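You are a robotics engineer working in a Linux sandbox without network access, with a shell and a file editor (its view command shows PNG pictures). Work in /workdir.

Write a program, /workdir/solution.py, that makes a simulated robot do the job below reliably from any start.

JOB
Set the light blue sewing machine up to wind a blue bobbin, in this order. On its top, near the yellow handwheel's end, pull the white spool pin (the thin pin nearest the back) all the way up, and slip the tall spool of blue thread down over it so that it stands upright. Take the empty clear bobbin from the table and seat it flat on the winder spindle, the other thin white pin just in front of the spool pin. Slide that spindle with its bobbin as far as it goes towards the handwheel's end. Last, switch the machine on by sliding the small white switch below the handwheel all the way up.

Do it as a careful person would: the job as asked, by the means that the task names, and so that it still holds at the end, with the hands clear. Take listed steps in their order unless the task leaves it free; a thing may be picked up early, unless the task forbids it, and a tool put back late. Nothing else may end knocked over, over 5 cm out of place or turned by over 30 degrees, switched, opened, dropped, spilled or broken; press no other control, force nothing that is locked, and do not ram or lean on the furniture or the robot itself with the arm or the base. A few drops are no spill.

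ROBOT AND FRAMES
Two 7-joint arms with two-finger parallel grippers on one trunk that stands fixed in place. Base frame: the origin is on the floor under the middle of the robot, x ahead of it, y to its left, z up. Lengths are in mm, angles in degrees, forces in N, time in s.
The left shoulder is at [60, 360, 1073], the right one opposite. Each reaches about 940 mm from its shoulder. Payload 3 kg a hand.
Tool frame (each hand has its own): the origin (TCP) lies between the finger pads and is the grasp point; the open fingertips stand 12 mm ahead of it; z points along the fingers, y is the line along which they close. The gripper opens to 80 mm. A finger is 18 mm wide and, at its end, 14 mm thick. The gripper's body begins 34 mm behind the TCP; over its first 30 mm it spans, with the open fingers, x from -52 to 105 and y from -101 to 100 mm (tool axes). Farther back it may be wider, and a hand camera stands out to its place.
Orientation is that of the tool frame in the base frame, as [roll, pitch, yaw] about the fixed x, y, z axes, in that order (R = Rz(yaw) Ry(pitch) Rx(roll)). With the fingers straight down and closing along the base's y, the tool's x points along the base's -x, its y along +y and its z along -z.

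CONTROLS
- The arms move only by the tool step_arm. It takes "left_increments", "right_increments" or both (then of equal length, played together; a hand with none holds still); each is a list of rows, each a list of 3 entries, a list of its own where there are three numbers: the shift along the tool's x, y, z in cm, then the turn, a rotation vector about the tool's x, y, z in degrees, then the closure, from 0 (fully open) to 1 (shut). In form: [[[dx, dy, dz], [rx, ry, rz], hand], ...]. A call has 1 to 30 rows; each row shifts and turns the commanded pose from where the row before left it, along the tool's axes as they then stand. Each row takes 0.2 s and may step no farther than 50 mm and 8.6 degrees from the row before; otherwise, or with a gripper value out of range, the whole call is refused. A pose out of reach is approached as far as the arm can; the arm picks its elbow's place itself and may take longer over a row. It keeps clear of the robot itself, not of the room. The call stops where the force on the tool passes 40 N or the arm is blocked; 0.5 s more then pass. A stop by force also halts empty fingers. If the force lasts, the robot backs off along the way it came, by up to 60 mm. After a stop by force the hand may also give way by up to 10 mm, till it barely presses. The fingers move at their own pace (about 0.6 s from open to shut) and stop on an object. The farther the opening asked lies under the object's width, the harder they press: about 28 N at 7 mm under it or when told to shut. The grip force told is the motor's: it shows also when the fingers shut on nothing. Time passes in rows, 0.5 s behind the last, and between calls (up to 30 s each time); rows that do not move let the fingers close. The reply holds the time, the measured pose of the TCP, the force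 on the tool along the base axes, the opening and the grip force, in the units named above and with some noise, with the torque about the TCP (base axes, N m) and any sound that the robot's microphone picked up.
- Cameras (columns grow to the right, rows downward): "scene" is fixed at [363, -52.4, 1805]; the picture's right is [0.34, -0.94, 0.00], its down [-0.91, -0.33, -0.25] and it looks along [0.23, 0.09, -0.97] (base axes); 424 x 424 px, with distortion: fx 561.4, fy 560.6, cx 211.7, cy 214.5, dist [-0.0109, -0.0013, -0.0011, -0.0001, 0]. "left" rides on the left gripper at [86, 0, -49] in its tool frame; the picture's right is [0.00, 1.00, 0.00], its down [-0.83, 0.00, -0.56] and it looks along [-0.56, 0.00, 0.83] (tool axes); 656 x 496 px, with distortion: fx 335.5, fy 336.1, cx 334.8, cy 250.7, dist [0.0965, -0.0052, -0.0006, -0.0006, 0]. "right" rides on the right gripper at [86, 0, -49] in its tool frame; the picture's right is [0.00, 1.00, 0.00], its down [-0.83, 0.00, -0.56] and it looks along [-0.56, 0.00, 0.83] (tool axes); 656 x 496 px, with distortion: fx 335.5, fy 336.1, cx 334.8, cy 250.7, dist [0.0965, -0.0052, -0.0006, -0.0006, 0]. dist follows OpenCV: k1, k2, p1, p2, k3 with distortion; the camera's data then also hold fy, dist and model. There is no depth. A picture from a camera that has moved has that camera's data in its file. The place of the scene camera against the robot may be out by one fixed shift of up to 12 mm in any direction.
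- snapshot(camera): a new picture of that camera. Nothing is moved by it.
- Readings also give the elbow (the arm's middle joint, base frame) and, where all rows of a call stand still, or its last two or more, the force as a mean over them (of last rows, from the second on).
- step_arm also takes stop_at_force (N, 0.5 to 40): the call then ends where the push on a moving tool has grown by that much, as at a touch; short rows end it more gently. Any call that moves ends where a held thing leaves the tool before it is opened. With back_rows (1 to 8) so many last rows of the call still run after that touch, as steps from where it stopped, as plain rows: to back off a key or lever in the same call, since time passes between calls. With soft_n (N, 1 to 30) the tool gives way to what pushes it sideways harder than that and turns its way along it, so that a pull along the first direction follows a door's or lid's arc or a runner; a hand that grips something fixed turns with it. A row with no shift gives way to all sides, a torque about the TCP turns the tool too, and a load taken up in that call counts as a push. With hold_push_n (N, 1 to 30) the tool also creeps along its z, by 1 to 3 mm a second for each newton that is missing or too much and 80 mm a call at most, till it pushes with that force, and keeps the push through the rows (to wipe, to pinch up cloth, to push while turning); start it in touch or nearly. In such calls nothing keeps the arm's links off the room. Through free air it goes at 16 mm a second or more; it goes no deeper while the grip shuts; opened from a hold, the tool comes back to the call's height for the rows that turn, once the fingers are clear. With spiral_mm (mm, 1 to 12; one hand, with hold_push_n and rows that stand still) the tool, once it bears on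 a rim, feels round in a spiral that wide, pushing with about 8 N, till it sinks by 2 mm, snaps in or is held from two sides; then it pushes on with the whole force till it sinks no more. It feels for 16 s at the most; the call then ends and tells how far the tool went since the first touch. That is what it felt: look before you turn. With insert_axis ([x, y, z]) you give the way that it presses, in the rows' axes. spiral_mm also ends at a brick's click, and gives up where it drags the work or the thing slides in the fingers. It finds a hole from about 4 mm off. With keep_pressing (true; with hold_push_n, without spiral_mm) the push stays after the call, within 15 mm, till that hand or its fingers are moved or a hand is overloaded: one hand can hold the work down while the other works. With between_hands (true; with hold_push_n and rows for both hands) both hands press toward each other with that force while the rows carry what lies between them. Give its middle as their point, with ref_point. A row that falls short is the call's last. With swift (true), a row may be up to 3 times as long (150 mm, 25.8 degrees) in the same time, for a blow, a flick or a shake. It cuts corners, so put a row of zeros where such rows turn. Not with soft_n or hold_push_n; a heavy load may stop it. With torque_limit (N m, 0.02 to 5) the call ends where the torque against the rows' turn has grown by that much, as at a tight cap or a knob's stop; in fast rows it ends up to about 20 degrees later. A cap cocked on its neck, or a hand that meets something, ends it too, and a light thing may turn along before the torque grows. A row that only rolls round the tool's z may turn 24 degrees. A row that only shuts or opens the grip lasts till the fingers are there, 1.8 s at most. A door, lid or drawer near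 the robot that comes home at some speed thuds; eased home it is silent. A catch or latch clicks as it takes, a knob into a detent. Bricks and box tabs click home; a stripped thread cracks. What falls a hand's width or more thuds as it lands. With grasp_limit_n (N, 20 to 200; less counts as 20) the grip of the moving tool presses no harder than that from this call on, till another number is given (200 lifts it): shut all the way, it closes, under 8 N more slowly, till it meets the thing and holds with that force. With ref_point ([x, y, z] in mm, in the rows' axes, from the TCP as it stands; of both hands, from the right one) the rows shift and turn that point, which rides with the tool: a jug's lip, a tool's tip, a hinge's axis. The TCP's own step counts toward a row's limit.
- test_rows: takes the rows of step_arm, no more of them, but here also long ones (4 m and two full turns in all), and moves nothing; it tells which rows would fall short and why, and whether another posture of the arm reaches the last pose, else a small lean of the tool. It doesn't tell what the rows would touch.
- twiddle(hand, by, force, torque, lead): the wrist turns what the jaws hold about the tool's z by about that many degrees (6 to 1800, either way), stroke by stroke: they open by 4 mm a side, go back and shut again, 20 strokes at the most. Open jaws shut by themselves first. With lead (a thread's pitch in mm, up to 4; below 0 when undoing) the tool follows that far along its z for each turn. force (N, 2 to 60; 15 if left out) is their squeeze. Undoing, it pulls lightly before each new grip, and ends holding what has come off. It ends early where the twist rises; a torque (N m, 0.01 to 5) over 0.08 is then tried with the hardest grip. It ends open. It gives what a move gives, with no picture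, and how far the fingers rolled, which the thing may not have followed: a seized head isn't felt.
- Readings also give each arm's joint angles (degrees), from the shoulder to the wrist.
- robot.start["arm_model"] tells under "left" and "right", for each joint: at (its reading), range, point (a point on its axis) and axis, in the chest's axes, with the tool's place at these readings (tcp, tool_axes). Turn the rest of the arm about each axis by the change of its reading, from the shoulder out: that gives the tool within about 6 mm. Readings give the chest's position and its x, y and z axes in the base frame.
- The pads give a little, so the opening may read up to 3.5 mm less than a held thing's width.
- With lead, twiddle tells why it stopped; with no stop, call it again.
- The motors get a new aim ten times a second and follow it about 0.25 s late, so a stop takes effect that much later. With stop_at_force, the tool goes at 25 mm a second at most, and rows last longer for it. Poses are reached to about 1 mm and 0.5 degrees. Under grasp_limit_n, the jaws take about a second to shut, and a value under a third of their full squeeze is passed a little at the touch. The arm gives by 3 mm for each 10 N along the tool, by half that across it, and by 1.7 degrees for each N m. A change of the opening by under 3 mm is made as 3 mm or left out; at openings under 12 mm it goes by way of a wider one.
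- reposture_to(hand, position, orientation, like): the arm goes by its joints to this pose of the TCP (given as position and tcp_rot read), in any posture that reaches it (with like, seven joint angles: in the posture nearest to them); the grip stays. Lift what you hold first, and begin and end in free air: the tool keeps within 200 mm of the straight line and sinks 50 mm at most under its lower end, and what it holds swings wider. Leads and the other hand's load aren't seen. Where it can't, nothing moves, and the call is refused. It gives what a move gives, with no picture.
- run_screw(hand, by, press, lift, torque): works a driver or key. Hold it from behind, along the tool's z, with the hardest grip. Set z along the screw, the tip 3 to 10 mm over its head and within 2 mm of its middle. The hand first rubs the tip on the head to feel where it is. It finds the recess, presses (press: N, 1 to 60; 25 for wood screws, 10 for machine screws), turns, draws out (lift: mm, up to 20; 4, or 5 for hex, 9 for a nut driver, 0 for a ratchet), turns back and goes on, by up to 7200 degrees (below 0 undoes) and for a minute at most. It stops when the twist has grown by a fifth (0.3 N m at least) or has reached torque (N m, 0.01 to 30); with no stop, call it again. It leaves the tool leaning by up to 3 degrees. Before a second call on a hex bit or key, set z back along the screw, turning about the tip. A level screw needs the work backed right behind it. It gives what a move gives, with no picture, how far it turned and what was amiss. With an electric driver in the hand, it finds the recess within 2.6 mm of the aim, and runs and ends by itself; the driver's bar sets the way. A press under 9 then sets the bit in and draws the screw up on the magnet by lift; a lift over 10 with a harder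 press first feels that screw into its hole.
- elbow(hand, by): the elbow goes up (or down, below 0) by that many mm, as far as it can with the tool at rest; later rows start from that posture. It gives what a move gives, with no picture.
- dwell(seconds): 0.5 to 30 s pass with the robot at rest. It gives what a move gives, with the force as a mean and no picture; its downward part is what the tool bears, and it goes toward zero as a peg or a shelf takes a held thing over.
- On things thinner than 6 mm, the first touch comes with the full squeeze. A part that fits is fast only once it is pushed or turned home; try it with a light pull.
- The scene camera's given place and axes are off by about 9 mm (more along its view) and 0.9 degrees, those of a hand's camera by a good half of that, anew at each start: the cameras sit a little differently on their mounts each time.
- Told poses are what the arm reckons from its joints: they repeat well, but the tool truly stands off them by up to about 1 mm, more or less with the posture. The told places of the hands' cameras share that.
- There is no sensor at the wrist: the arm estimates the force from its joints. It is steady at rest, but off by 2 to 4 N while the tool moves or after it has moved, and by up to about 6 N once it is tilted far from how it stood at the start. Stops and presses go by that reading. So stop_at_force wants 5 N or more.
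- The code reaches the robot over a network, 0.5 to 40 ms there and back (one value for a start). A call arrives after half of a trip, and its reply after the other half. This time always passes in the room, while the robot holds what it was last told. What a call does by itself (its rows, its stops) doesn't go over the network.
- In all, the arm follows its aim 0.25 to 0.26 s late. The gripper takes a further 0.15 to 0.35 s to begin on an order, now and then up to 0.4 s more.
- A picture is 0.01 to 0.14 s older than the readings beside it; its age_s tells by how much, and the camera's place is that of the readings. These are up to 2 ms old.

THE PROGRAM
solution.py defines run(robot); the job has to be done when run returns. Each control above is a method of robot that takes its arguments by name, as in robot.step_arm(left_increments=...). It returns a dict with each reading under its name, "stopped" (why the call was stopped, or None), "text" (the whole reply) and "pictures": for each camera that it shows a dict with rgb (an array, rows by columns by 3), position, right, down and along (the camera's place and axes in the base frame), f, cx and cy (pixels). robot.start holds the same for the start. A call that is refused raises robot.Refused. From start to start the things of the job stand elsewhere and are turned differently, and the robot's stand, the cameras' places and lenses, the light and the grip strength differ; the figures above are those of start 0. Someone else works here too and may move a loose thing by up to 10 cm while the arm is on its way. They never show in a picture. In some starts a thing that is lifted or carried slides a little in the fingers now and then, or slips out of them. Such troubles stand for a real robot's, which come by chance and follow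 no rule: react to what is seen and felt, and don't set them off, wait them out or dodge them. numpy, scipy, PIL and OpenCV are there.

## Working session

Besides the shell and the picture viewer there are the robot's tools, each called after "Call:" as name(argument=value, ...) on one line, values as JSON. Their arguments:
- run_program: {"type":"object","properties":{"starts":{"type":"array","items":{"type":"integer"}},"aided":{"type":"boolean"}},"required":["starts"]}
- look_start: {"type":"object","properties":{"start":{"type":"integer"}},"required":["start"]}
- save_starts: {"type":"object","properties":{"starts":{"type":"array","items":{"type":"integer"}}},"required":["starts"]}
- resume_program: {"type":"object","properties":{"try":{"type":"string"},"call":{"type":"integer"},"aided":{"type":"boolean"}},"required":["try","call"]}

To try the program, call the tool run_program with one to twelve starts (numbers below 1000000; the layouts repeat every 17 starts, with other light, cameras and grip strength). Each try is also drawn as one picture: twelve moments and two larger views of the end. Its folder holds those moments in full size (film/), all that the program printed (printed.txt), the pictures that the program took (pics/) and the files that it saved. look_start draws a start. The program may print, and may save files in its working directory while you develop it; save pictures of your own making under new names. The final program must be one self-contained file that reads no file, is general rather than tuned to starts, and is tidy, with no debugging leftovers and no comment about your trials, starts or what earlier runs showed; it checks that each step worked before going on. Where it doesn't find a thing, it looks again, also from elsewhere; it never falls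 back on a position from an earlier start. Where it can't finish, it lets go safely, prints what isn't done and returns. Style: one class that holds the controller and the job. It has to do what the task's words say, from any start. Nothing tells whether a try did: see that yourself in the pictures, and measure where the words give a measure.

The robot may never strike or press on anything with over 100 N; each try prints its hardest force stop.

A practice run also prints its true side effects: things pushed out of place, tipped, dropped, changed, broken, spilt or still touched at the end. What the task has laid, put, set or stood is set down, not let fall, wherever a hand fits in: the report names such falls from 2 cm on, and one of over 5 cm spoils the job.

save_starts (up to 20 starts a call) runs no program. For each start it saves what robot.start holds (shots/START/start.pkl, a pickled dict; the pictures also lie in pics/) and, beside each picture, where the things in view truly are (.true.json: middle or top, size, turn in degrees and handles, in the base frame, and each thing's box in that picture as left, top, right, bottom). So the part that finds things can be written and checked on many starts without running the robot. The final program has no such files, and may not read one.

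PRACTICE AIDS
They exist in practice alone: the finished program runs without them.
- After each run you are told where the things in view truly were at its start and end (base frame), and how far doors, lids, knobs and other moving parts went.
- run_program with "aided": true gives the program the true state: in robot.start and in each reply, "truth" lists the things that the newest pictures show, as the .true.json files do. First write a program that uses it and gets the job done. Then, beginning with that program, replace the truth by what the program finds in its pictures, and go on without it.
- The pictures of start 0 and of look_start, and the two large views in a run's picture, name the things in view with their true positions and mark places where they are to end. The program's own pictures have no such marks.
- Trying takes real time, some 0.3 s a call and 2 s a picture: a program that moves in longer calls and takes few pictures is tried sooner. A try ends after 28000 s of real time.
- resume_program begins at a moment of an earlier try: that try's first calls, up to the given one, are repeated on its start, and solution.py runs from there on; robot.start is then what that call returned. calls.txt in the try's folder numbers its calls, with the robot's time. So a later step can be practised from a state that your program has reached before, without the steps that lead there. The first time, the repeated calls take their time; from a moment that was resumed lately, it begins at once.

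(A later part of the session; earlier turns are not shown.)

View /workdir/dev/a.png

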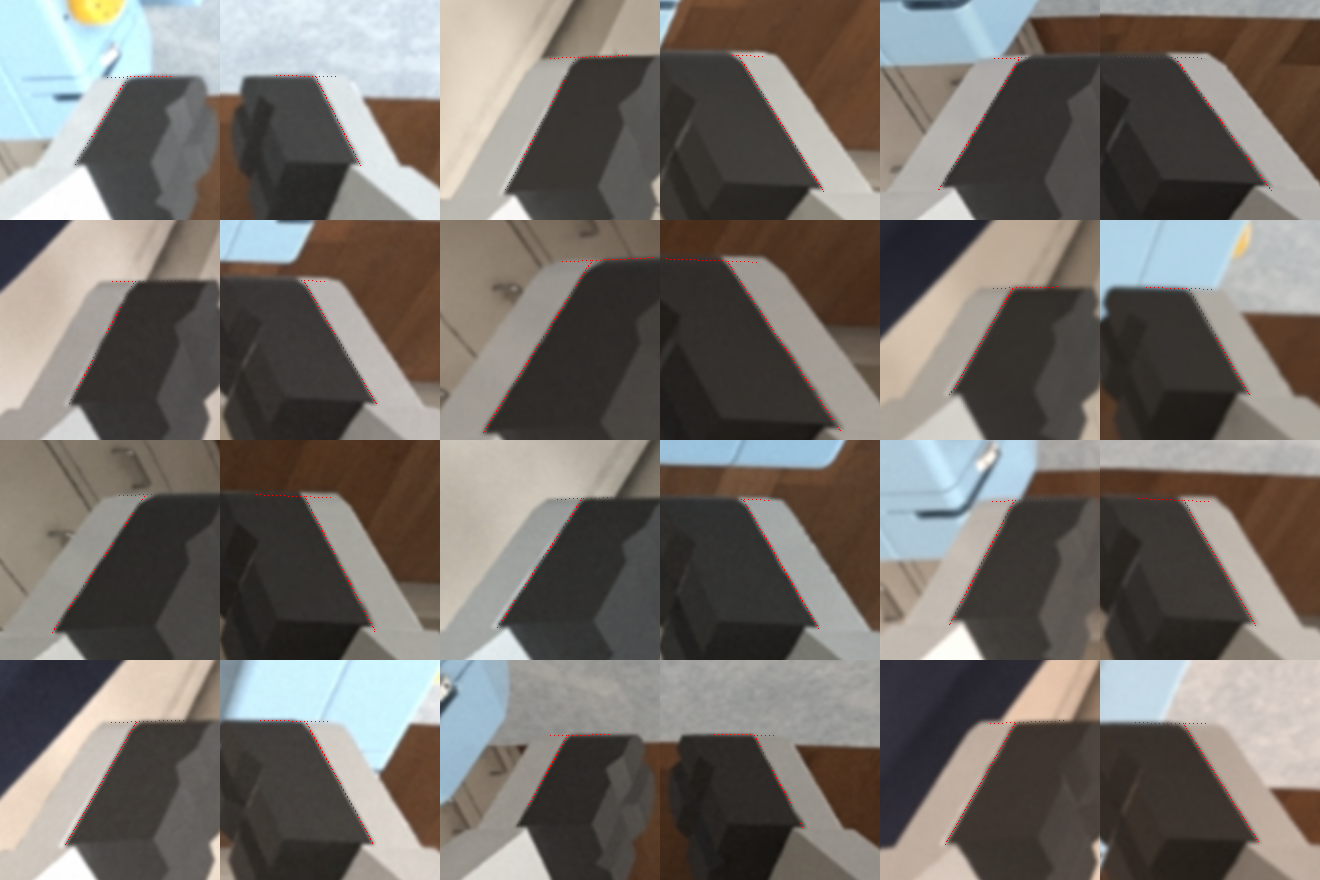

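```bash
cd /workdir && ls -la . dev runs && cat dev/p1_vision.py
```

```text
.:
total 36
drwxr-xr-x  7 agent agent 4096 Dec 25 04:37 .
drwxr-xr-x 22 root  root  4096 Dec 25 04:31 ..
drwxr-xr-x  2 agent agent 4096 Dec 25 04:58 dev
drwxr-xr-x  2 agent agent 4096 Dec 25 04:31 pics
drwxr-xr-x  8 agent agent 4096 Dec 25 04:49 runs
drwxr-xr-x 19 agent agent 4096 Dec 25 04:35 shots
-rw-r--r--  1 agent agent 4781 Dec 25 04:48 solution.py
drwxr-xr-x  3 agent agent 4096 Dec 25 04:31 start0

dev:
total 6768
drwxr-xr-x 2 agent agent    4096 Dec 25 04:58 .
drwxr-xr-x 7 agent agent    4096 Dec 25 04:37 ..
-rw-r--r-- 1 agent agent 1102017 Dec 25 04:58 a.png
-rw-r--r-- 1 agent agent 1307409 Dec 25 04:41 b.png
-rw-r--r-- 1 agent agent    3026 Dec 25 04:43 base.py
-rw-r--r-- 1 agent agent     885 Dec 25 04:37 e1.py
-rw-r--r-- 1 agent agent    1069 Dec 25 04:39 e2.py
-rw-r--r-- 1 agent agent    1796 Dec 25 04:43 e3.py
-rw-r--r-- 1 agent agent    1755 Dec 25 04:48 e4.py
-rw-r--r-- 1 agent agent    1081 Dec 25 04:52 eyes.pkl
-rw-r--r-- 1 agent agent    1081 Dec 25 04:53 eyes2.pkl
-rw-r--r-- 1 agent agent    4316 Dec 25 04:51 geo.py
-rw-r--r-- 1 agent agent    5230 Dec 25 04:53 geo2.py
-rw-r--r-- 1 agent agent    3627 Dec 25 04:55 geo3.py
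-rw-r--r-- 1 agent agent 2080054 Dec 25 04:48 m0.png
-rw-r--r-- 1 agent agent 2335722 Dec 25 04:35 m1.png
-rw-r--r-- 1 agent agent     422 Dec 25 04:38 mont.py
-rw-r--r-- 1 agent agent     665 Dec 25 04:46 mont2.py
-rw-r--r-- 1 agent agent   14845 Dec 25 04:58 p1_vision.py
-rw-r--r-- 1 agent agent    2075 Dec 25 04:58 t_cal.py
-rw-r--r-- 1 agent agent    2810 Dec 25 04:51 vis.py
-rw-r--r-- 1 agent agent     644 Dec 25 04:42 zoom.py

runs:
total 32
drwxr-xr-x 8 agent agent 4096 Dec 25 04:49 .
drwxr-xr-x 7 agent agent 4096 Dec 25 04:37 ..
drwxr-xr-x 4 agent agent 4096 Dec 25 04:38 002_start0
drwxr-xr-x 4 agent agent 4096 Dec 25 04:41 003_start0
drwxr-xr-x 4 agent agent 4096 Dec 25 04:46 004_start0
drwxr-xr-x 4 agent agent 4096 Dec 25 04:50 005_start1
drwxr-xr-x 4 agent agent 4096 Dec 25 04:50 005_start11
drwxr-xr-x 4 agent agent 4096 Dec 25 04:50 005_start9
"""Sets a sewing machine up to wind a blue bobbin.

Every thing is found by laying a model of its outline over a hand camera's picture.
The right hand works the machine's controls, the left hand brings the spool and the bobbin.
Lengths are in mm, angles in degrees, forces in N.
"""
from collections import namedtuple
from itertools import product
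from types import SimpleNamespace

import cv2
import numpy as np
from scipy.spatial.transform import Rotation

UP = np.array([0.0, 0.0, 1.0])

# The machine's frame: origin at the spool pin's foot, x away from the handwheel, y to the front.
MACHINE_HEIGHT = 236.0
MACHINE_CORNERS = np.array([[-80.0, -50.0], [215.0, 95.0]])
PIN_TOP, PIN_TRAVEL = 12.3, 32.0
SPINDLE = np.array([-20.0, 23.0, 0.0])
SPINDLE_SEAT, SPINDLE_TOP, WINDER_TRAVEL = 3.7, 20.9, 6.0
STOPPER = np.array([-45.0, 16.1, 0.0])
SWITCH = np.array([-57.2, 57.3, -133.3])
SWITCH_TRAVEL = 10.0
SPOOL_RADIUS, SPOOL_HEIGHT = 13.0, 44.0
BOBBIN_RADIUS, BOBBIN_HEIGHT = 10.15, 11.6

# The arm and its hand.
FINGER_TIP, FINGER_HALF_WIDTH, FULL_GAP = 12.0, 9.0, 80.0
WRIST_BEHIND, WRIST_ASIDE, EASY_STRETCH = 207.0, 88.0, 697.0

# An ink is the mix of red, green and blue that rises across an outline, from inside to outside.
DARK = (0.33, 0.33, 0.33)
BRIGHT = (-0.33, -0.33, -0.33)
WHITE_ON_BLUE = (-1.0, 0.0, 1.0)
CLEAR = (-0.6, 0.0, -0.4)
LABEL = (-0.5, -0.5, 1.0)
THREAD = (0.6, 0.6, -0.4)
ANY = (0.0, 0.0, 0.0)

# A convex piece of a model. One with no ink isn't looked for; a solid one hides those listed later.
Part = namedtuple("Part", "points ink solid", defaults=(None, True))
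Outline = namedtuple("Outline", "index first second share pixels normals")


# ---------------------------------------------------------------- geometry

def turn(rotation_vector):
    return cv2.Rodrigues(np.radians(np.asarray(rotation_vector, float)))[0]


def tool_axes(heading, tilt=0.0):
    """Fingers down and leaning towards the heading, with the camera behind them."""
    return turn(heading * UP) @ turn([0, 180 - tilt, 0])


def bearing(vector):
    return np.degrees(np.arctan2(vector[1], vector[0]))


def lathe(foot, *profile):
    """Points of a body turned about the upright through foot, from (radius, height) pairs."""
    angles = np.linspace(0, 2 * np.pi, 40, endpoint=False)
    ring = np.c_[np.cos(angles), np.sin(angles), np.zeros_like(angles)]
    return np.vstack([foot + radius * ring + height * UP for radius, height in profile])


def box(xs, ys, zs):
    return np.array(list(product(xs, ys, zs)), float)


def placed(parts, origin, axes=np.eye(3)):
    return [part._replace(points=part.points @ axes.T + origin) for part in parts]


# ---------------------------------------------------------------- models

def finger_parts(gap):
    """The side of the fingertips that faces the camera, in the tool frame."""
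    parts = []
    for side in (-1, 1):
        inner, pad, seam, outer = side * (gap / 2 + np.array([-1.0, 2.6, 9.2, 13.8]))
        parts += [Part(box([8.6], [inner, pad], [-8, 12])),
                  Part(box([8.6], [inner, outer], [-9, -5.8])),
                  Part(box([8.6], [seam + side * 3.5, outer + side], [-9, 12])),
                  Part(box([8.6], [inner, seam], [-6.5, 9.85]), DARK, False),
                  Part(box([8.6], [seam, outer], [-6.5, 9.85]), ANY, False)]
    return parts


def finger_covers(gap):
    """What the fingers hide of the picture, in the tool frame."""
    covers = []
    for side in (-1, 1):
        covers.append(box([-9, 9], side * (gap / 2 + np.array([1.8, 14])), [-7, 10.3]))
        covers.append(np.vstack([box([-9, 9], side * (gap / 2 + np.array([9, 16])), [-6]),
                                 box([-11, 11], side * (gap / 2 + np.array([16, 27])), [-34])]))
    return covers


def stopper_parts():
    return [Part(lathe(STOPPER, (6.3, 6.8), (7.47, 8), (7.47, 11.4), (6.3, 12.6)), WHITE_ON_BLUE),
            Part(lathe(STOPPER, (3.4, 0), (3.4, 6.8)))]


def spindle_parts(slide=0.0):
    foot = SPINDLE - [slide, 0, 0]
    return [Part(lathe(foot, (2.7, 3.4), (2.7, SPINDLE_TOP - 1), (1.7, SPINDLE_TOP)), WHITE_ON_BLUE),
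            Part(lathe(foot, (5.97, 2.8), (5.97, 3.4)), WHITE_ON_BLUE)]


def pin_parts(lift=0.0):
    top = PIN_TOP + lift
    return [Part(lathe(0, (2.7, top - 7.7), (2.7, top - 1), (1.7, top)), WHITE_ON_BLUE),
            Part(lathe(0, (2.25, 0), (2.25, top - 7.7)), WHITE_ON_BLUE),
            Part(lathe(0, (5.87, 0.1)), DARK)]


def switch_parts(travel=0.0):
    knob = box([-6.4, 0], [-5, 5], [travel - 5, travel + 5])
    plate = box([0], [-8, 8], [-9.1, 18.9])
    return [Part(knob + SWITCH, BRIGHT), Part(plate + SWITCH, DARK)]


def spool_parts():
    """A spool about its middle, with the end that is seen at +z."""
    end, neck = SPOOL_HEIGHT / 2, SPOOL_HEIGHT / 2 - 2.6
    return [Part(lathe(0, (4, end)), DARK, False),
            Part(lathe(0, (11, end)), LABEL, False),
            Part(lathe(0, (12.95, neck), (12.95, end - 0.2)), ANY),
            Part(lathe(0, (12, -neck), (12, neck)), THREAD),
            Part(lathe(0, (12.95, 0.2 - end), (12.95, -neck)), ANY)]


def bobbin_parts():
    """A bobbin about its middle: two flanges that can be seen through."""
    end = BOBBIN_HEIGHT / 2
    return [Part(lathe(0, (BOBBIN_RADIUS, end - 0.9), (BOBBIN_RADIUS, end)), CLEAR, False),
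            Part(lathe(0, (BOBBIN_RADIUS, -end), (BOBBIN_RADIUS, 0.9 - end)), CLEAR, False)]


def hand_points(gap):
    """The underside of the hand, in the tool frame."""
    across = np.arange(-102, 103, 12)
    fingers = np.outer([-1, 1], gap / 2 + np.array([0, 7, 14])).ravel()
    return np.vstack([box([-9, 0, 9], fingers, [FINGER_TIP]),
                      box([-11, 11], [-gap / 2 - 26, gap / 2 + 26], [-22]),
                      box([-23, 0, 23], across, [-34]), box([-32, 32], across, [-70]),
                      box([-52, -38], [-17, 0, 17], [-36]),
                      box([72, 90], [-17, 0, 17], [-45]), box([107], [-17, 0, 17], [-58]),
                      lathe(0, (55, -120), (60, -200))])


# ---------------------------------------------------------------- pictures

def make_view(picture):
    axes = np.array([picture["right"], picture["down"], picture["along"]], float).T
    left, _, right = np.linalg.svd(axes)
    lens = np.array([[picture["f"], 0, picture["cx"]],
                     [0, picture.get("fy", picture["f"]), picture["cy"]], [0, 0, 1]], float)
    return SimpleNamespace(eye=np.array(picture["position"], float), axes=left @ right, lens=lens,
                           dist=np.array(picture.get("dist", np.zeros(5)), float),
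                           rgb=cv2.GaussianBlur(np.asarray(picture["rgb"], np.float32), (0, 0), 0.7),
                           fields={}, covers=[])


def project(view, points):
    local = (points - view.eye) @ view.axes
    x, y = (local[..., k] / np.maximum(local[..., 2], 1) for k in (0, 1))
    k1, k2, p1, p2, k3 = view.dist
    r2 = np.minimum(x * x + y * y, 4)
    gain = 1 + r2 * (k1 + r2 * (k2 + r2 * k3))
    bent = np.stack([x * gain + 2 * p1 * x * y + p2 * (r2 + 2 * x * x),
                     y * gain + 2 * p2 * x * y + p1 * (r2 + 2 * y * y)], -1)
    return bent * np.diag(view.lens)[:2] + view.lens[:2, 2]


def onto_plane(view, pixel, point, normal=UP):
    """Where the ray through a pixel meets a plane."""
    flat = cv2.undistortPointsIter(np.array(pixel, float).reshape(1, 1, 2), view.lens, view.dist,
                                   None, None, (cv2.TERM_CRITERIA_COUNT, 20, 0))
    ray = view.axes @ np.append(flat.ravel(), 1)
    return view.eye + ray * ((point - view.eye) @ normal) / (ray @ normal)


def in_picture(view, pixels, margin=4):
    size = np.array(view.rgb.shape[1::-1])
    return np.all((pixels > margin) & (pixels < size - margin), -1)


def sample(image, pixels):
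    grid = np.asarray(pixels, np.float32).reshape(-1, pixels.shape[-2], 2)
    values = cv2.remap(image, grid, None, cv2.INTER_CUBIC, borderMode=cv2.BORDER_REPLICATE)
    return values.reshape(*pixels.shape[:-1], -1)


def hull_of(pixels):
    """Corner indices and outward side normals of the convex hull."""
    corners = cv2.convexHull(pixels.astype(np.float32), returnPoints=False)[:, 0]
    sides = pixels[np.roll(corners, -1)] - pixels[corners]
    lengths = np.maximum(np.linalg.norm(sides, axis=1), 1e-9)
    return corners, lengths, np.c_[sides[:, 1], -sides[:, 0]] / lengths[:, None]


def outlines(view, parts):
    """Points every two pixels along the visible outline of each inked part."""
    covers, found = [], []
    for index, part in enumerate([Part(points) for points in view.covers] + parts, -len(view.covers)):
        uv = project(view, part.points)
        corners, lengths, normals = hull_of(uv)
        if part.ink:
            ends = np.cumsum(lengths)
            steps = np.arange(1, ends[-1], max(2, ends[-1] / 300))
            side = np.searchsorted(ends, steps)
            share = (1 - (ends[side] - steps) / lengths[side])[:, None]
            first, second = corners[side], np.roll(corners, -1)[side]
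            pixels = uv[first] + share * (uv[second] - uv[first])
            seen = in_picture(view, pixels)
            for cover_normals, offsets in covers:
                seen &= (pixels @ cover_normals.T - offsets).max(1) > 1.5
            if seen.any():
                found.append(Outline(index, *(a[seen] for a in (first, second, share, pixels, normals[side]))))
        if part.solid:
            covers.append((normals, (uv[corners] * normals).sum(1)))
    return found


def direction_field(view, ink):
    """Direction of the picture's edges, of length near 1 at any clear edge (doubled angles for ANY)."""
    if ink not in view.fields:
        smooth = cv2.GaussianBlur(view.rgb, (0, 0), 1.0)
        gx, gy = (cv2.Sobel(smooth, cv2.CV_32F, *order, scale=1 / 8) for order in ((1, 0), (0, 1)))
        if ink == ANY:
            field = np.dstack([(gx * gx - gy * gy).mean(2), (2 * gx * gy).mean(2)])
            field /= ((gx * gx + gy * gy).mean(2) + 6)[..., None]
        else:
            field = np.dstack([gx @ np.float32(ink), gy @ np.float32(ink)])
            field /= np.linalg.norm(field, axis=2, keepdims=True) + 1.5
        view.fields[ink] = field
    return view.fields[ink]


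def agreement(view, parts, radius=0):
    """How well the outline suits the picture (1 at best), for each shift of up to radius pixels."""
    size = 2 * radius + 1
    total, count = np.zeros((size, size), np.float32), 0
    for line in outlines(view, parts):
        ink, (nx, ny) = parts[line.index].ink, line.normals.T
        wanted = np.c_[nx * nx - ny * ny, 2 * nx * ny] if ink == ANY else line.normals
        spots = np.round(line.pixels).astype(int)
        low, high = spots.min(0), spots.max(0) + 1
        stencil = np.zeros((*(high - low)[::-1], 2), np.float32)
        np.add.at(stencil, tuple((spots - low).T[::-1]), wanted)
        field = cv2.copyMakeBorder(direction_field(view, ink), *[radius] * 4, cv2.BORDER_CONSTANT)
        window = field[low[1]:high[1] + 2 * radius, low[0]:high[0] + 2 * radius]
        total += cv2.matchTemplate(window, stencil, cv2.TM_CCORR)
        count += len(spots)
    return total / max(count, 25)


def score(view, parts):
    return float(agreement(view, parts)[0, 0])


def best_shift(view, parts, anchor, within, normal=UP):
    """Score and length of the shift along a plane that lays the parts best on the picture."""
    radius = int(np.ceil(within * view.lens[0, 0] / max((anchor - view.eye) @ view.axes[:, 2], 50)))
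    _, value, _, spot = cv2.minMaxLoc(agreement(view, parts, radius))
    return value, onto_plane(view, project(view, anchor) + spot - radius, anchor, normal) - anchor


def candidates(view, parts, centre, extent, most, tile=30):
    """The likeliest places of the parts' origin on the level square round centre, best first."""
    found = []
    for offset in box(*[np.arange(-extent, extent + 1, tile)] * 2, [0]):
        spot = centre + offset
        anchor = spot + parts[0].points.mean(0)
        if in_picture(view, project(view, anchor), 0):
            value, shift = best_shift(view, placed(parts, spot), anchor, 0.65 * tile)
            found.append((value, spot + shift))
    places = []
    for _, spot in sorted(found, key=lambda item: -item[0]):
        if len(places) < most and all(np.linalg.norm(spot - other) > 8 for other in places):
            places.append(spot)
    return places


def edge_offsets(view, line, ink, reach):
    """Distance along each normal to the strongest edge within reach, and whether there is one."""
    steps = np.arange(-reach - 1, reach + 1.1, 0.5)
    rays = line.pixels[:, None] + line.normals[:, None] * steps[:, None]
    along = line.normals[:, None, ::-1] * [1, -1]
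    profile = sum(sample(view.rgb, rays + k * along) for k in (-1, 0, 1)) / 3
    slope = profile[:, 2:] - profile[:, :-2]
    slope = np.sqrt((slope ** 2).mean(2)) if ink == ANY else slope @ ink
    before, middle, after, steps = slope[:, :-2], slope[:, 1:-1], slope[:, 2:], steps[2:-2]
    peaks = np.where((middle >= before) & (middle > after), middle, 0)
    best = np.arange(len(peaks)), np.argmax(peaks * np.exp(-0.5 * (steps / reach) ** 2), 1)
    bend = np.minimum(before[best] - 2 * middle[best] + after[best], -1e-6)
    return steps[best[1]] + 0.25 * (before[best] - after[best]) / bend, peaks[best] > 2


def fit(view, model, guess, spread, reaches=(5, 3, 2, 1.5)):
    """The parameters near the guess that put the model's outline on the edges, and their score."""
    guess, spread = np.array(guess, float), np.array(spread, float)
    values = guess.copy()
    for reach in reaches:
        parts = model(values)
        lines = outlines(view, parts)
        if not lines:
            return guess, 0.0
        edges = [edge_offsets(view, line, parts[line.index].ink, reach) for line in lines]
        offsets, valid = (np.concatenate(column) for column in zip(*edges))

        def advance(trial):
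            moved, shifts = model(trial), []
            for line in lines:
                uv = project(view, moved[line.index].points)
                pixels = uv[line.first] + line.share * (uv[line.second] - uv[line.first])
                shifts.append(((pixels - line.pixels) * line.normals).sum(1))
            return np.concatenate(shifts)

        slopes = np.stack([advance(values + 0.01 * unit) / 0.01 for unit in np.eye(len(values))], 1)
        step = np.zeros_like(values)
        for width in (1.0, 0.5, 0.3, 0.3):
            weights = valid / (1 + ((offsets - slopes @ step) / (width * reach)) ** 2)
            step = np.linalg.solve(slopes.T @ (slopes * weights[:, None]) + np.diag(spread ** -2),
                                   slopes.T @ (weights * offsets) + (guess - values) / spread ** 2)
        values += step
    return values, score(view, model(values))
```

```bash
cd /workdir && cat dev/t_cal.py && cat dev/base.py && cat dev/e4.py
```

```text
exec(open('dev/p1_vision.py').read())
import pickle, glob, time
np.set_printoptions(precision=2,suppress=True,linewidth=200)
def draw(v,parts,c=None,k=3,S=320):
    L=outlines(v,parts); P=np.vstack([l.pixels for l in L]) if L else np.zeros((1,2))
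    if c is None: c=P.mean(0)
    im=cv2.warpAffine(np.clip(v.rgb[:,:,::-1],0,255).astype(np.uint8),np.array([[k,0,S/2-k*c[0]],[0,k,S/2-k*c[1]]]),(S,S),flags=cv2.INTER_CUBIC)
    for x,y in np.round((P-c)*k+S/2).astype(int): cv2.circle(im,(int(x),int(y)),0,(0,0,255),-1)
    return im
def calib(view,tcp,R,gap):
    parts=finger_parts(gap)
    along=view.axes[:,2]
    best=max((best_shift(view,placed(parts,tcp+d*along,R),tcp+d*along,18,along)+(d,) for d in range(-26,27,2)),key=lambda t:t[0])
    g=np.r_[R.T@(best[1]+best[2]*along),0,0,0]
    model=lambda x:placed(parts,tcp+R@x[:3],R@turn(x[3:]))
    x,s=fit(view,model,g,[3,3,3,.3,.3,.5])
    return x,s,best[0],model(x)
if __name__=='__main__':
  ims=[]
  for s in range(17):
    d=pickle.load(open(f'shots/{s}/start.pkl','rb')); o=[s]
    for h in('left','right'):
        v=make_view(d['pictures'][h]); R=Rotation.from_euler('xyz',d[h+'_tcp_rot'],degrees=True).as_matrix(); t=time.time()
        x,sc,s0,parts=calib(v,np.array(d[h+'_position']),R,d[h+'_finger_gap']); o+=[x,round(sc,2),round(s0,2)]
        if s in(1,5,9,12,13,15): ims+=[draw(v,parts[:5],k=2,S=220),draw(v,parts[5:],k=2,S=220)]
    print(*o,round(time.time()-t,2))
  cv2.imwrite('dev/a.png',np.vstack([np.hstack(ims[i:i+6]) for i in range(0,24,6)]))
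  for run in ['005_start1','005_start9','005_start11']:
    d=pickle.load(open(f'runs/{run}/true.pkl','rb'))['start']
    for h in('left','right'):
        v0=make_view(d['pictures'][h]); R=Rotation.from_euler('xyz',d[h+'_tcp_rot'],degrees=True).as_matrix(); X=[]
        for f in sorted(glob.glob(f'runs/{run}/snap*{h}*.pkl'))[:6]:
            v=make_view(pickle.load(open(f,'rb'))['pic']); v.eye,v.axes=v0.eye,v0.axes
            x,sc,_,_=calib(v,np.array(d[h+'_position']),R,80); X.append(np.r_[x,sc])
        print(run,h,np.median(X,0),np.std(X,0))
import numpy as np, cv2, pickle, time
from scipy.spatial.transform import Rotation as Rot

def tool(yaw=0.0, tilt=0.0):
    """camera side towards -x at yaw 0; lean>0 tips the fingers towards the camera's side"""
    return (Rot.from_euler('z', yaw, degrees=True) * Rot.from_euler('y', 180-tilt, degrees=True)).as_matrix()

class Base:
    def __init__(s, robot):
        s.r = robot; s.last = robot.start
        s.grip = {h: 1-robot.start[h+'_finger_gap']/80 for h in ('left','right')}
        s.grip = {h: min(1,max(0,v)) for h,v in s.grip.items()}
        s.n=0
    def pose(s, h):
        return np.array(s.last[h+'_position'],float), Rot.from_euler('xyz', s.last[h+'_tcp_rot'], degrees=True).as_matrix()
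    def rows(s, h, p, R, step=40, turn=8):
        p0,R0 = s.pose(h)
        if R is None: R=R0
        rv = Rot.from_matrix(R0.T@R).as_rotvec(degrees=True)
        d = np.array(p,float)-p0
        n = int(max(1,np.ceil(np.linalg.norm(d)/step), np.ceil(np.linalg.norm(rv)/turn)))
        out=[]; Rc=R0
        for i in range(n):
            out.append([list(map(float,Rc.T@d/n/10)), list(map(float,rv/n)), s.grip[h]])
            Rc = Rc@Rot.from_rotvec(rv/n,degrees=True).as_matrix()
        return out
    def move(s, h, p, R=None, step=40, quiet=False, **kw):
        rows = s.rows(h,p,R,step)
        for i in range(0,len(rows),30):
            t=time.time()
            s.last = s.r.step_arm(**{h+'_increments':rows[i:i+30]}, **kw)
            if s.last['stopped']: break
        if not quiet: print(h,'->',np.round(p,1),'at',s.last[h+'_position'],s.last[h+'_tcp_rot'],'F',s.last[h+'_contact_force'],'gap',s.last[h+'_finger_gap'],'stop',s.last['stopped'],'t',s.last['clock'], list(s.last.get('pictures',{})))
        return s.last
    def jaws(s,h,gap,**kw):
        s.grip[h]=float(1-gap/80)
        s.last=s.r.step_arm(**{h+'_increments':[[[0,0,0],[0,0,0],s.grip[h]]]*2},**kw)
        print(h,'jaws',gap,'->',s.last[h+'_finger_gap'],s.last[h+'_grasp_force'],'F',s.last[h+'_contact_force'],s.last[h+'_position'],s.last['stopped'])
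    def snap(s,c,tag=''):
        rep=s.r.snapshot(camera=c)
        pic=rep['pictures'][c]
        d={k:rep[k] for k in rep if k not in('pictures',)}
        d['pic']=dict(pic); d['cam']=c
        pickle.dump(d,open(f'snap_{s.n:02d}_{c}_{tag}.pkl','wb')); s.n+=1
        return pic
    def truth(s,name):
        T=s.r.start['truth']
        if isinstance(T,dict): T=T.get('things',T)
        return [t for t in T if t['name']==name]
    def settle(s,h,p,R=None,tol=0.3):
        s.move(h,p,R,quiet=True)
        for i in range(3):
            e=np.array(p)-s.pose(h)[0]
            if np.linalg.norm(e)<tol: break
            s.move(h,p,R,quiet=True)
        print(h,'settle',np.round(p,1),s.last[h+'_position'],s.last[h+'_tcp_rot'],'F',s.last[h+'_contact_force'],'n',i,'q',s.last[h+'_joint angles'])
    def show(s,*names):
        T=s.last.get('truth',[])
        print('   truth',[{k:t[k] for k in t if k in('name','centre','now','tilt')} for t in T if t['name'] in names])
def run(robot):
    b=Base(robot); A=np.array; Z=A([0,0,1.])
    pin=A(b.truth('spool pin seat')[0]['top']); bob=A(b.truth('empty bobbin')[0]['centre'])
    spool=min((A(t['centre']) for t in b.truth('thread spool')),key=lambda c:np.linalg.norm(c-pin-[-15,267,-214]))
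    pickle.dump(dict(pin=pin,bob=bob,spool=spool,start=robot.start),open('true.pkl','wb'))
    def look(h,p,R,tag):
        b.move(h,p,R,quiet=True); b.snap(h,tag)
    b.move('left',[520,300,1200],tool(0),quiet=True)
    look('right',pin+[40,20,170],tool(0),'far')
    look('right',pin+[10,10,70],tool(0),'top')
    look('right',pin+[30,-25,50],tool(-20),'top')
    look('right',pin+[20,45,50],tool(0),'top')
    look('right',pin+[-10,10,45],tool(-50),'top')
    look('right',pin+[-10,10,45],tool(50),'top')
    b.grip['right']=1-20/80
    look('right',pin+[0,0,45],tool(-20),'top')
    b.grip['right']=0
    b.move('right',pin+[-170,80,80],tool(0,30),quiet=True)
    look('right',pin+[-150,80,-70],tool(0,40),'sw')
    look('right',pin+[-120,75,-115],tool(0,50),'sw')
    look('right',pin+[-120,45,-115],tool(15,50),'sw')
    b.move('right',pin+[-170,80,80],tool(0,30),quiet=True)
    b.move('right',[450,-350,1160],tool(0),quiet=True)
    c=(bob+spool)/2
    look('left',[c[0]+40,c[1],1000],tool(0),'table')
    look('left',[c[0]+60,c[1]+40,900],tool(0,-10),'table')
    look('left',[c[0],c[1]-20,900],tool(0,0),'table')
    look('left',bob+[0,0,90],tool(20,10),'bob')
    look('left',spool+[0,0,90],tool(-20,20),'spool')
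    b.move('left',[c[0],c[1],1090],tool(-12,10),quiet=True)
    look('left',pin+[-20,23,90],tool(-12,15),'top')
    look('left',pin+[-20,23,45],tool(-12,15),'top')
    look('left',pin+[0,50,45],tool(-12,15),'top')
    look('left',pin+[0,0,90],tool(-35,22),'top')
```

View /workdir/start0/pics/000_scene.png

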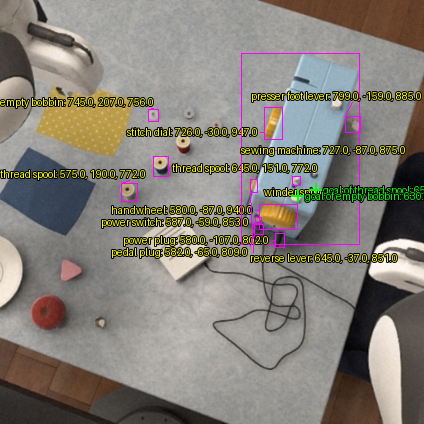

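```bash
cd /workdir && ls runs/005_start1 runs/004_start0 && cat dev/mont2.py dev/zoom.py dev/mont.py && python3 dev/mont2.py dev/a.png runs/005_start1 4 440 && cat shots/1/pics/*scene*.true.json | head -c 5000
```

```text
runs/004_start0:
calls.txt
film
film.png
pics
printed.txt
snap_00_right_.pkl
snap_01_right_.pkl
snap_02_right_.pkl
snap_03_right_.pkl
snap_04_right_.pkl
snap_05_left_.pkl
snap_06_left_.pkl
snap_07_left_.pkl
snap_08_left_.pkl
snap_09_left_.pkl
snap_10_left_.pkl
snap_11_left_.pkl
snap_12_left_.pkl
snap_13_left_.pkl
snap_14_left_.pkl
snap_15_left_.pkl
snap_16_left_.pkl
snap_17_left_.pkl
snap_18_left_.pkl
snap_19_left_.pkl
snap_20_left_.pkl
solution.py

runs/005_start1:
calls.txt
film
film.png
pics
printed.txt
snap_00_right_far.pkl
snap_01_right_top.pkl
snap_02_right_top.pkl
snap_03_right_top.pkl
snap_04_right_top.pkl
snap_05_right_top.pkl
snap_06_right_top.pkl
snap_07_right_sw.pkl
snap_08_right_sw.pkl
snap_09_right_sw.pkl
snap_10_left_table.pkl
snap_11_left_table.pkl
snap_12_left_table.pkl
snap_13_left_bob.pkl
snap_14_left_spool.pkl
snap_15_left_top.pkl
snap_16_left_top.pkl
snap_17_left_top.pkl
snap_18_left_top.pkl
solution.py
true.pkl
import sys, cv2, numpy as np, glob
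# mont2.py out run cols w  [first last]
out,run,cols,w=sys.argv[1],sys.argv[2],int(sys.argv[3]),int(sys.argv[4])
fs=sorted(glob.glob(run+'/pics/*.png'))[3:]
if len(sys.argv)>5: fs=fs[int(sys.argv[5]):int(sys.argv[6])]
h=w*496//656; ims=[]
for f in fs:
    im=cv2.imread(f); c=np.zeros((496,656,3),np.uint8); c[:im.shape[0],:im.shape[1]]=im[:496,:656]
    c=cv2.resize(c,(w,h),interpolation=cv2.INTER_AREA)
    cv2.putText(c,f.split('/')[-1][:-4],(3,12),0,0.45,(0,0,255),1); ims.append(c)
while len(ims)%cols: ims.append(np.zeros_like(ims[0]))
cv2.imwrite(out,np.vstack([np.hstack(ims[i:i+cols]) for i in range(0,len(ims),cols)]))
import sys, cv2, numpy as np
# zoom.py out cols size  file,cx,cy,half ...
out=sys.argv[1]; cols=int(sys.argv[2]); S=int(sys.argv[3]); ims=[]
for a in sys.argv[4:]:
    f,cx,cy,h=a.split(','); cx,cy,h=int(cx),int(cy),int(h)
    im=cv2.copyMakeBorder(cv2.imread(f),300,300,300,300,cv2.BORDER_CONSTANT)
    c=cv2.resize(im[cy+300-h:cy+300+h,cx+300-h:cx+300+h],(S,S),interpolation=cv2.INTER_CUBIC)
    cv2.putText(c,f.split('/')[-1]+f' {cx-h},{cy-h} x{S/2/h:.2f}',(5,15),0,0.45,(0,0,255),1); ims.append(c)
while len(ims)%cols: ims.append(np.zeros_like(ims[0]))
cv2.imwrite(out,np.vstack([np.hstack(ims[i:i+cols]) for i in range(0,len(ims),cols)]))
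import sys, cv2, numpy as np
out=sys.argv[1]; cols=int(sys.argv[2]); fs=sys.argv[3:]
ims=[]
for f in fs:
    im=cv2.imread(f); c=np.zeros((496,656,3),np.uint8); c[:im.shape[0],:im.shape[1]]=im[:496,:656]
    cv2.putText(c,f.split('/')[-1],(5,15),0,0.5,(0,0,255),1); ims.append(c)
while len(ims)%cols: ims.append(np.zeros_like(ims[0]))
cv2.imwrite(out,np.vstack([np.hstack(ims[i:i+cols]) for i in range(0,len(ims),cols)]))
{"time_s": 0.0, "things": [{"name": "spool pin", "centre": [650.0, -217.0, 978.0], "handles": [[650.0, -217.0, 994.0]], "moves": "slides", "axis": [0.0, 0.0, 1.0], "now": -0.0, "shut_open": [0.0, 32.0]}, {"name": "thread spool", "centre": [638.0, 41.0, 772.0], "size": [26.0, 26.0, 44.0], "yaw": -25.0, "tilt": 0, "foot_top_z": [750.0, 794.0], "box": [149, 207, 166, 226]}, {"name": "spool pin seat", "top": [650.0, -217.0, 986.0], "size": [30.0, 30.0], "yaw": -180.0}, {"name": "empty bobbin", "centre": [746.0, 101.0, 756.0], "size": [20.0, 20.0, 12.0], "yaw": 38.0, "tilt": 0, "foot_top_z": [750.0, 762.0], "box": [117, 163, 128, 174]}, {"name": "winder spindle seat", "top": [630.0, -194.0, 990.0], "size": [24.0, 24.0], "yaw": -180.0}, {"name": "power switch", "centre": [587.0, -159.0, 853.0], "handles": [[585.0, -159.0, 853.0]], "moves": "slides", "axis": [0.0, 0.0, 1.0], "now": -0.0, "shut_open": [0.0, 10.0], "box": [269, 218, 276, 223]}, {"name": "winder spindle", "centre": [630.0, -194.0, 995.0], "moves": "turns", "axis": [0.0, 0.0, 1.0], "pivot": [630.0, -194.0, 986.0], "now": -0.0, "shut_open": [0.0, 360.0], "box": [296, 165, 304, 174]}, {"name": "handwheel", "centre": [580.0, -187.0, 940.0], "handles": [[578.0, -187.0, 940.0]], "moves": "turns", "axis": [-1.0, 0.0, 0.0], "pivot": [583.0, -187.0, 940.0], "now": -0.0, "shut_open": [0.0, 360.0], "box": [277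, 199, 314, 220]}, {"name": "stitch dial", "centre": [726.0, -130.0, 947.0], "handles": [[726.0, -129.0, 947.0]], "moves": "turns", "axis": [0.0, -1.0, 0.0], "pivot": [726.0, -135.0, 947.0], "now": 40.0, "shut_open": [0.0, 280.0], "box": [241, 110, 254, 142]}, {"name": "sewing machine", "centre": [727.0, -187.0, 875.0], "size": [272.0, 109.0, 251.0], "yaw": -180.0, "tilt": 0, "foot_top_z": [750.0, 1001.0], "box": [234, 42, 330, 233]}, {"name": "tension dial", "centre": [783.0, -146.0, 954.0], "handles": [[783.0, -134.0, 954.0]], "moves": "turns", "axis": [-1.0, 0.0, 0.0], "pivot": [783.0, -146.0, 954.0], "now": 80.0, "shut_open": [0.0, 160.0], "box": [244, 87, 248, 95]}, {"name": "presser foot lever", "centre": [799.0, -259.0, 885.0], "handles": [[799.0, -265.0, 880.0]], "moves": "turns", "axis": [-1.0, 0.0, 0.0], "pivot": [799.0, -233.0, 900.0], "now": -0.0, "shut_open": [0.0, 55.0], "box": [313, 88, 321, 98]}, {"name": "reverse lever", "centre": [645.0, -137.0, 851.0], "handles": [[645.0, -133.0, 855.0]], "moves": "slides", "axis": [0.0, 0.0, -1.0], "now": -0.0, "shut_open": [0.0, 12.0], "box": [249, 184, 258, 197]}, {"name": "power plug", "centre": [580.0, -207.0, 802.0], "size": [10.0, 10.0, 20.0], "yaw": -90.0, "tilt": 90, "foot_top_z": [797.0, 807.0], "box": [293, 222, 300, 237]}, {"name": "pedal plug", "centre": [582.0, -165.0, 809.0], "size": [10.0, 25.0, 16.0], "yaw": -90.0, "tilt": 90, "foot_top_z": [797.0, 822.0], "box": [271, 223, 277, 234]}]}
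```

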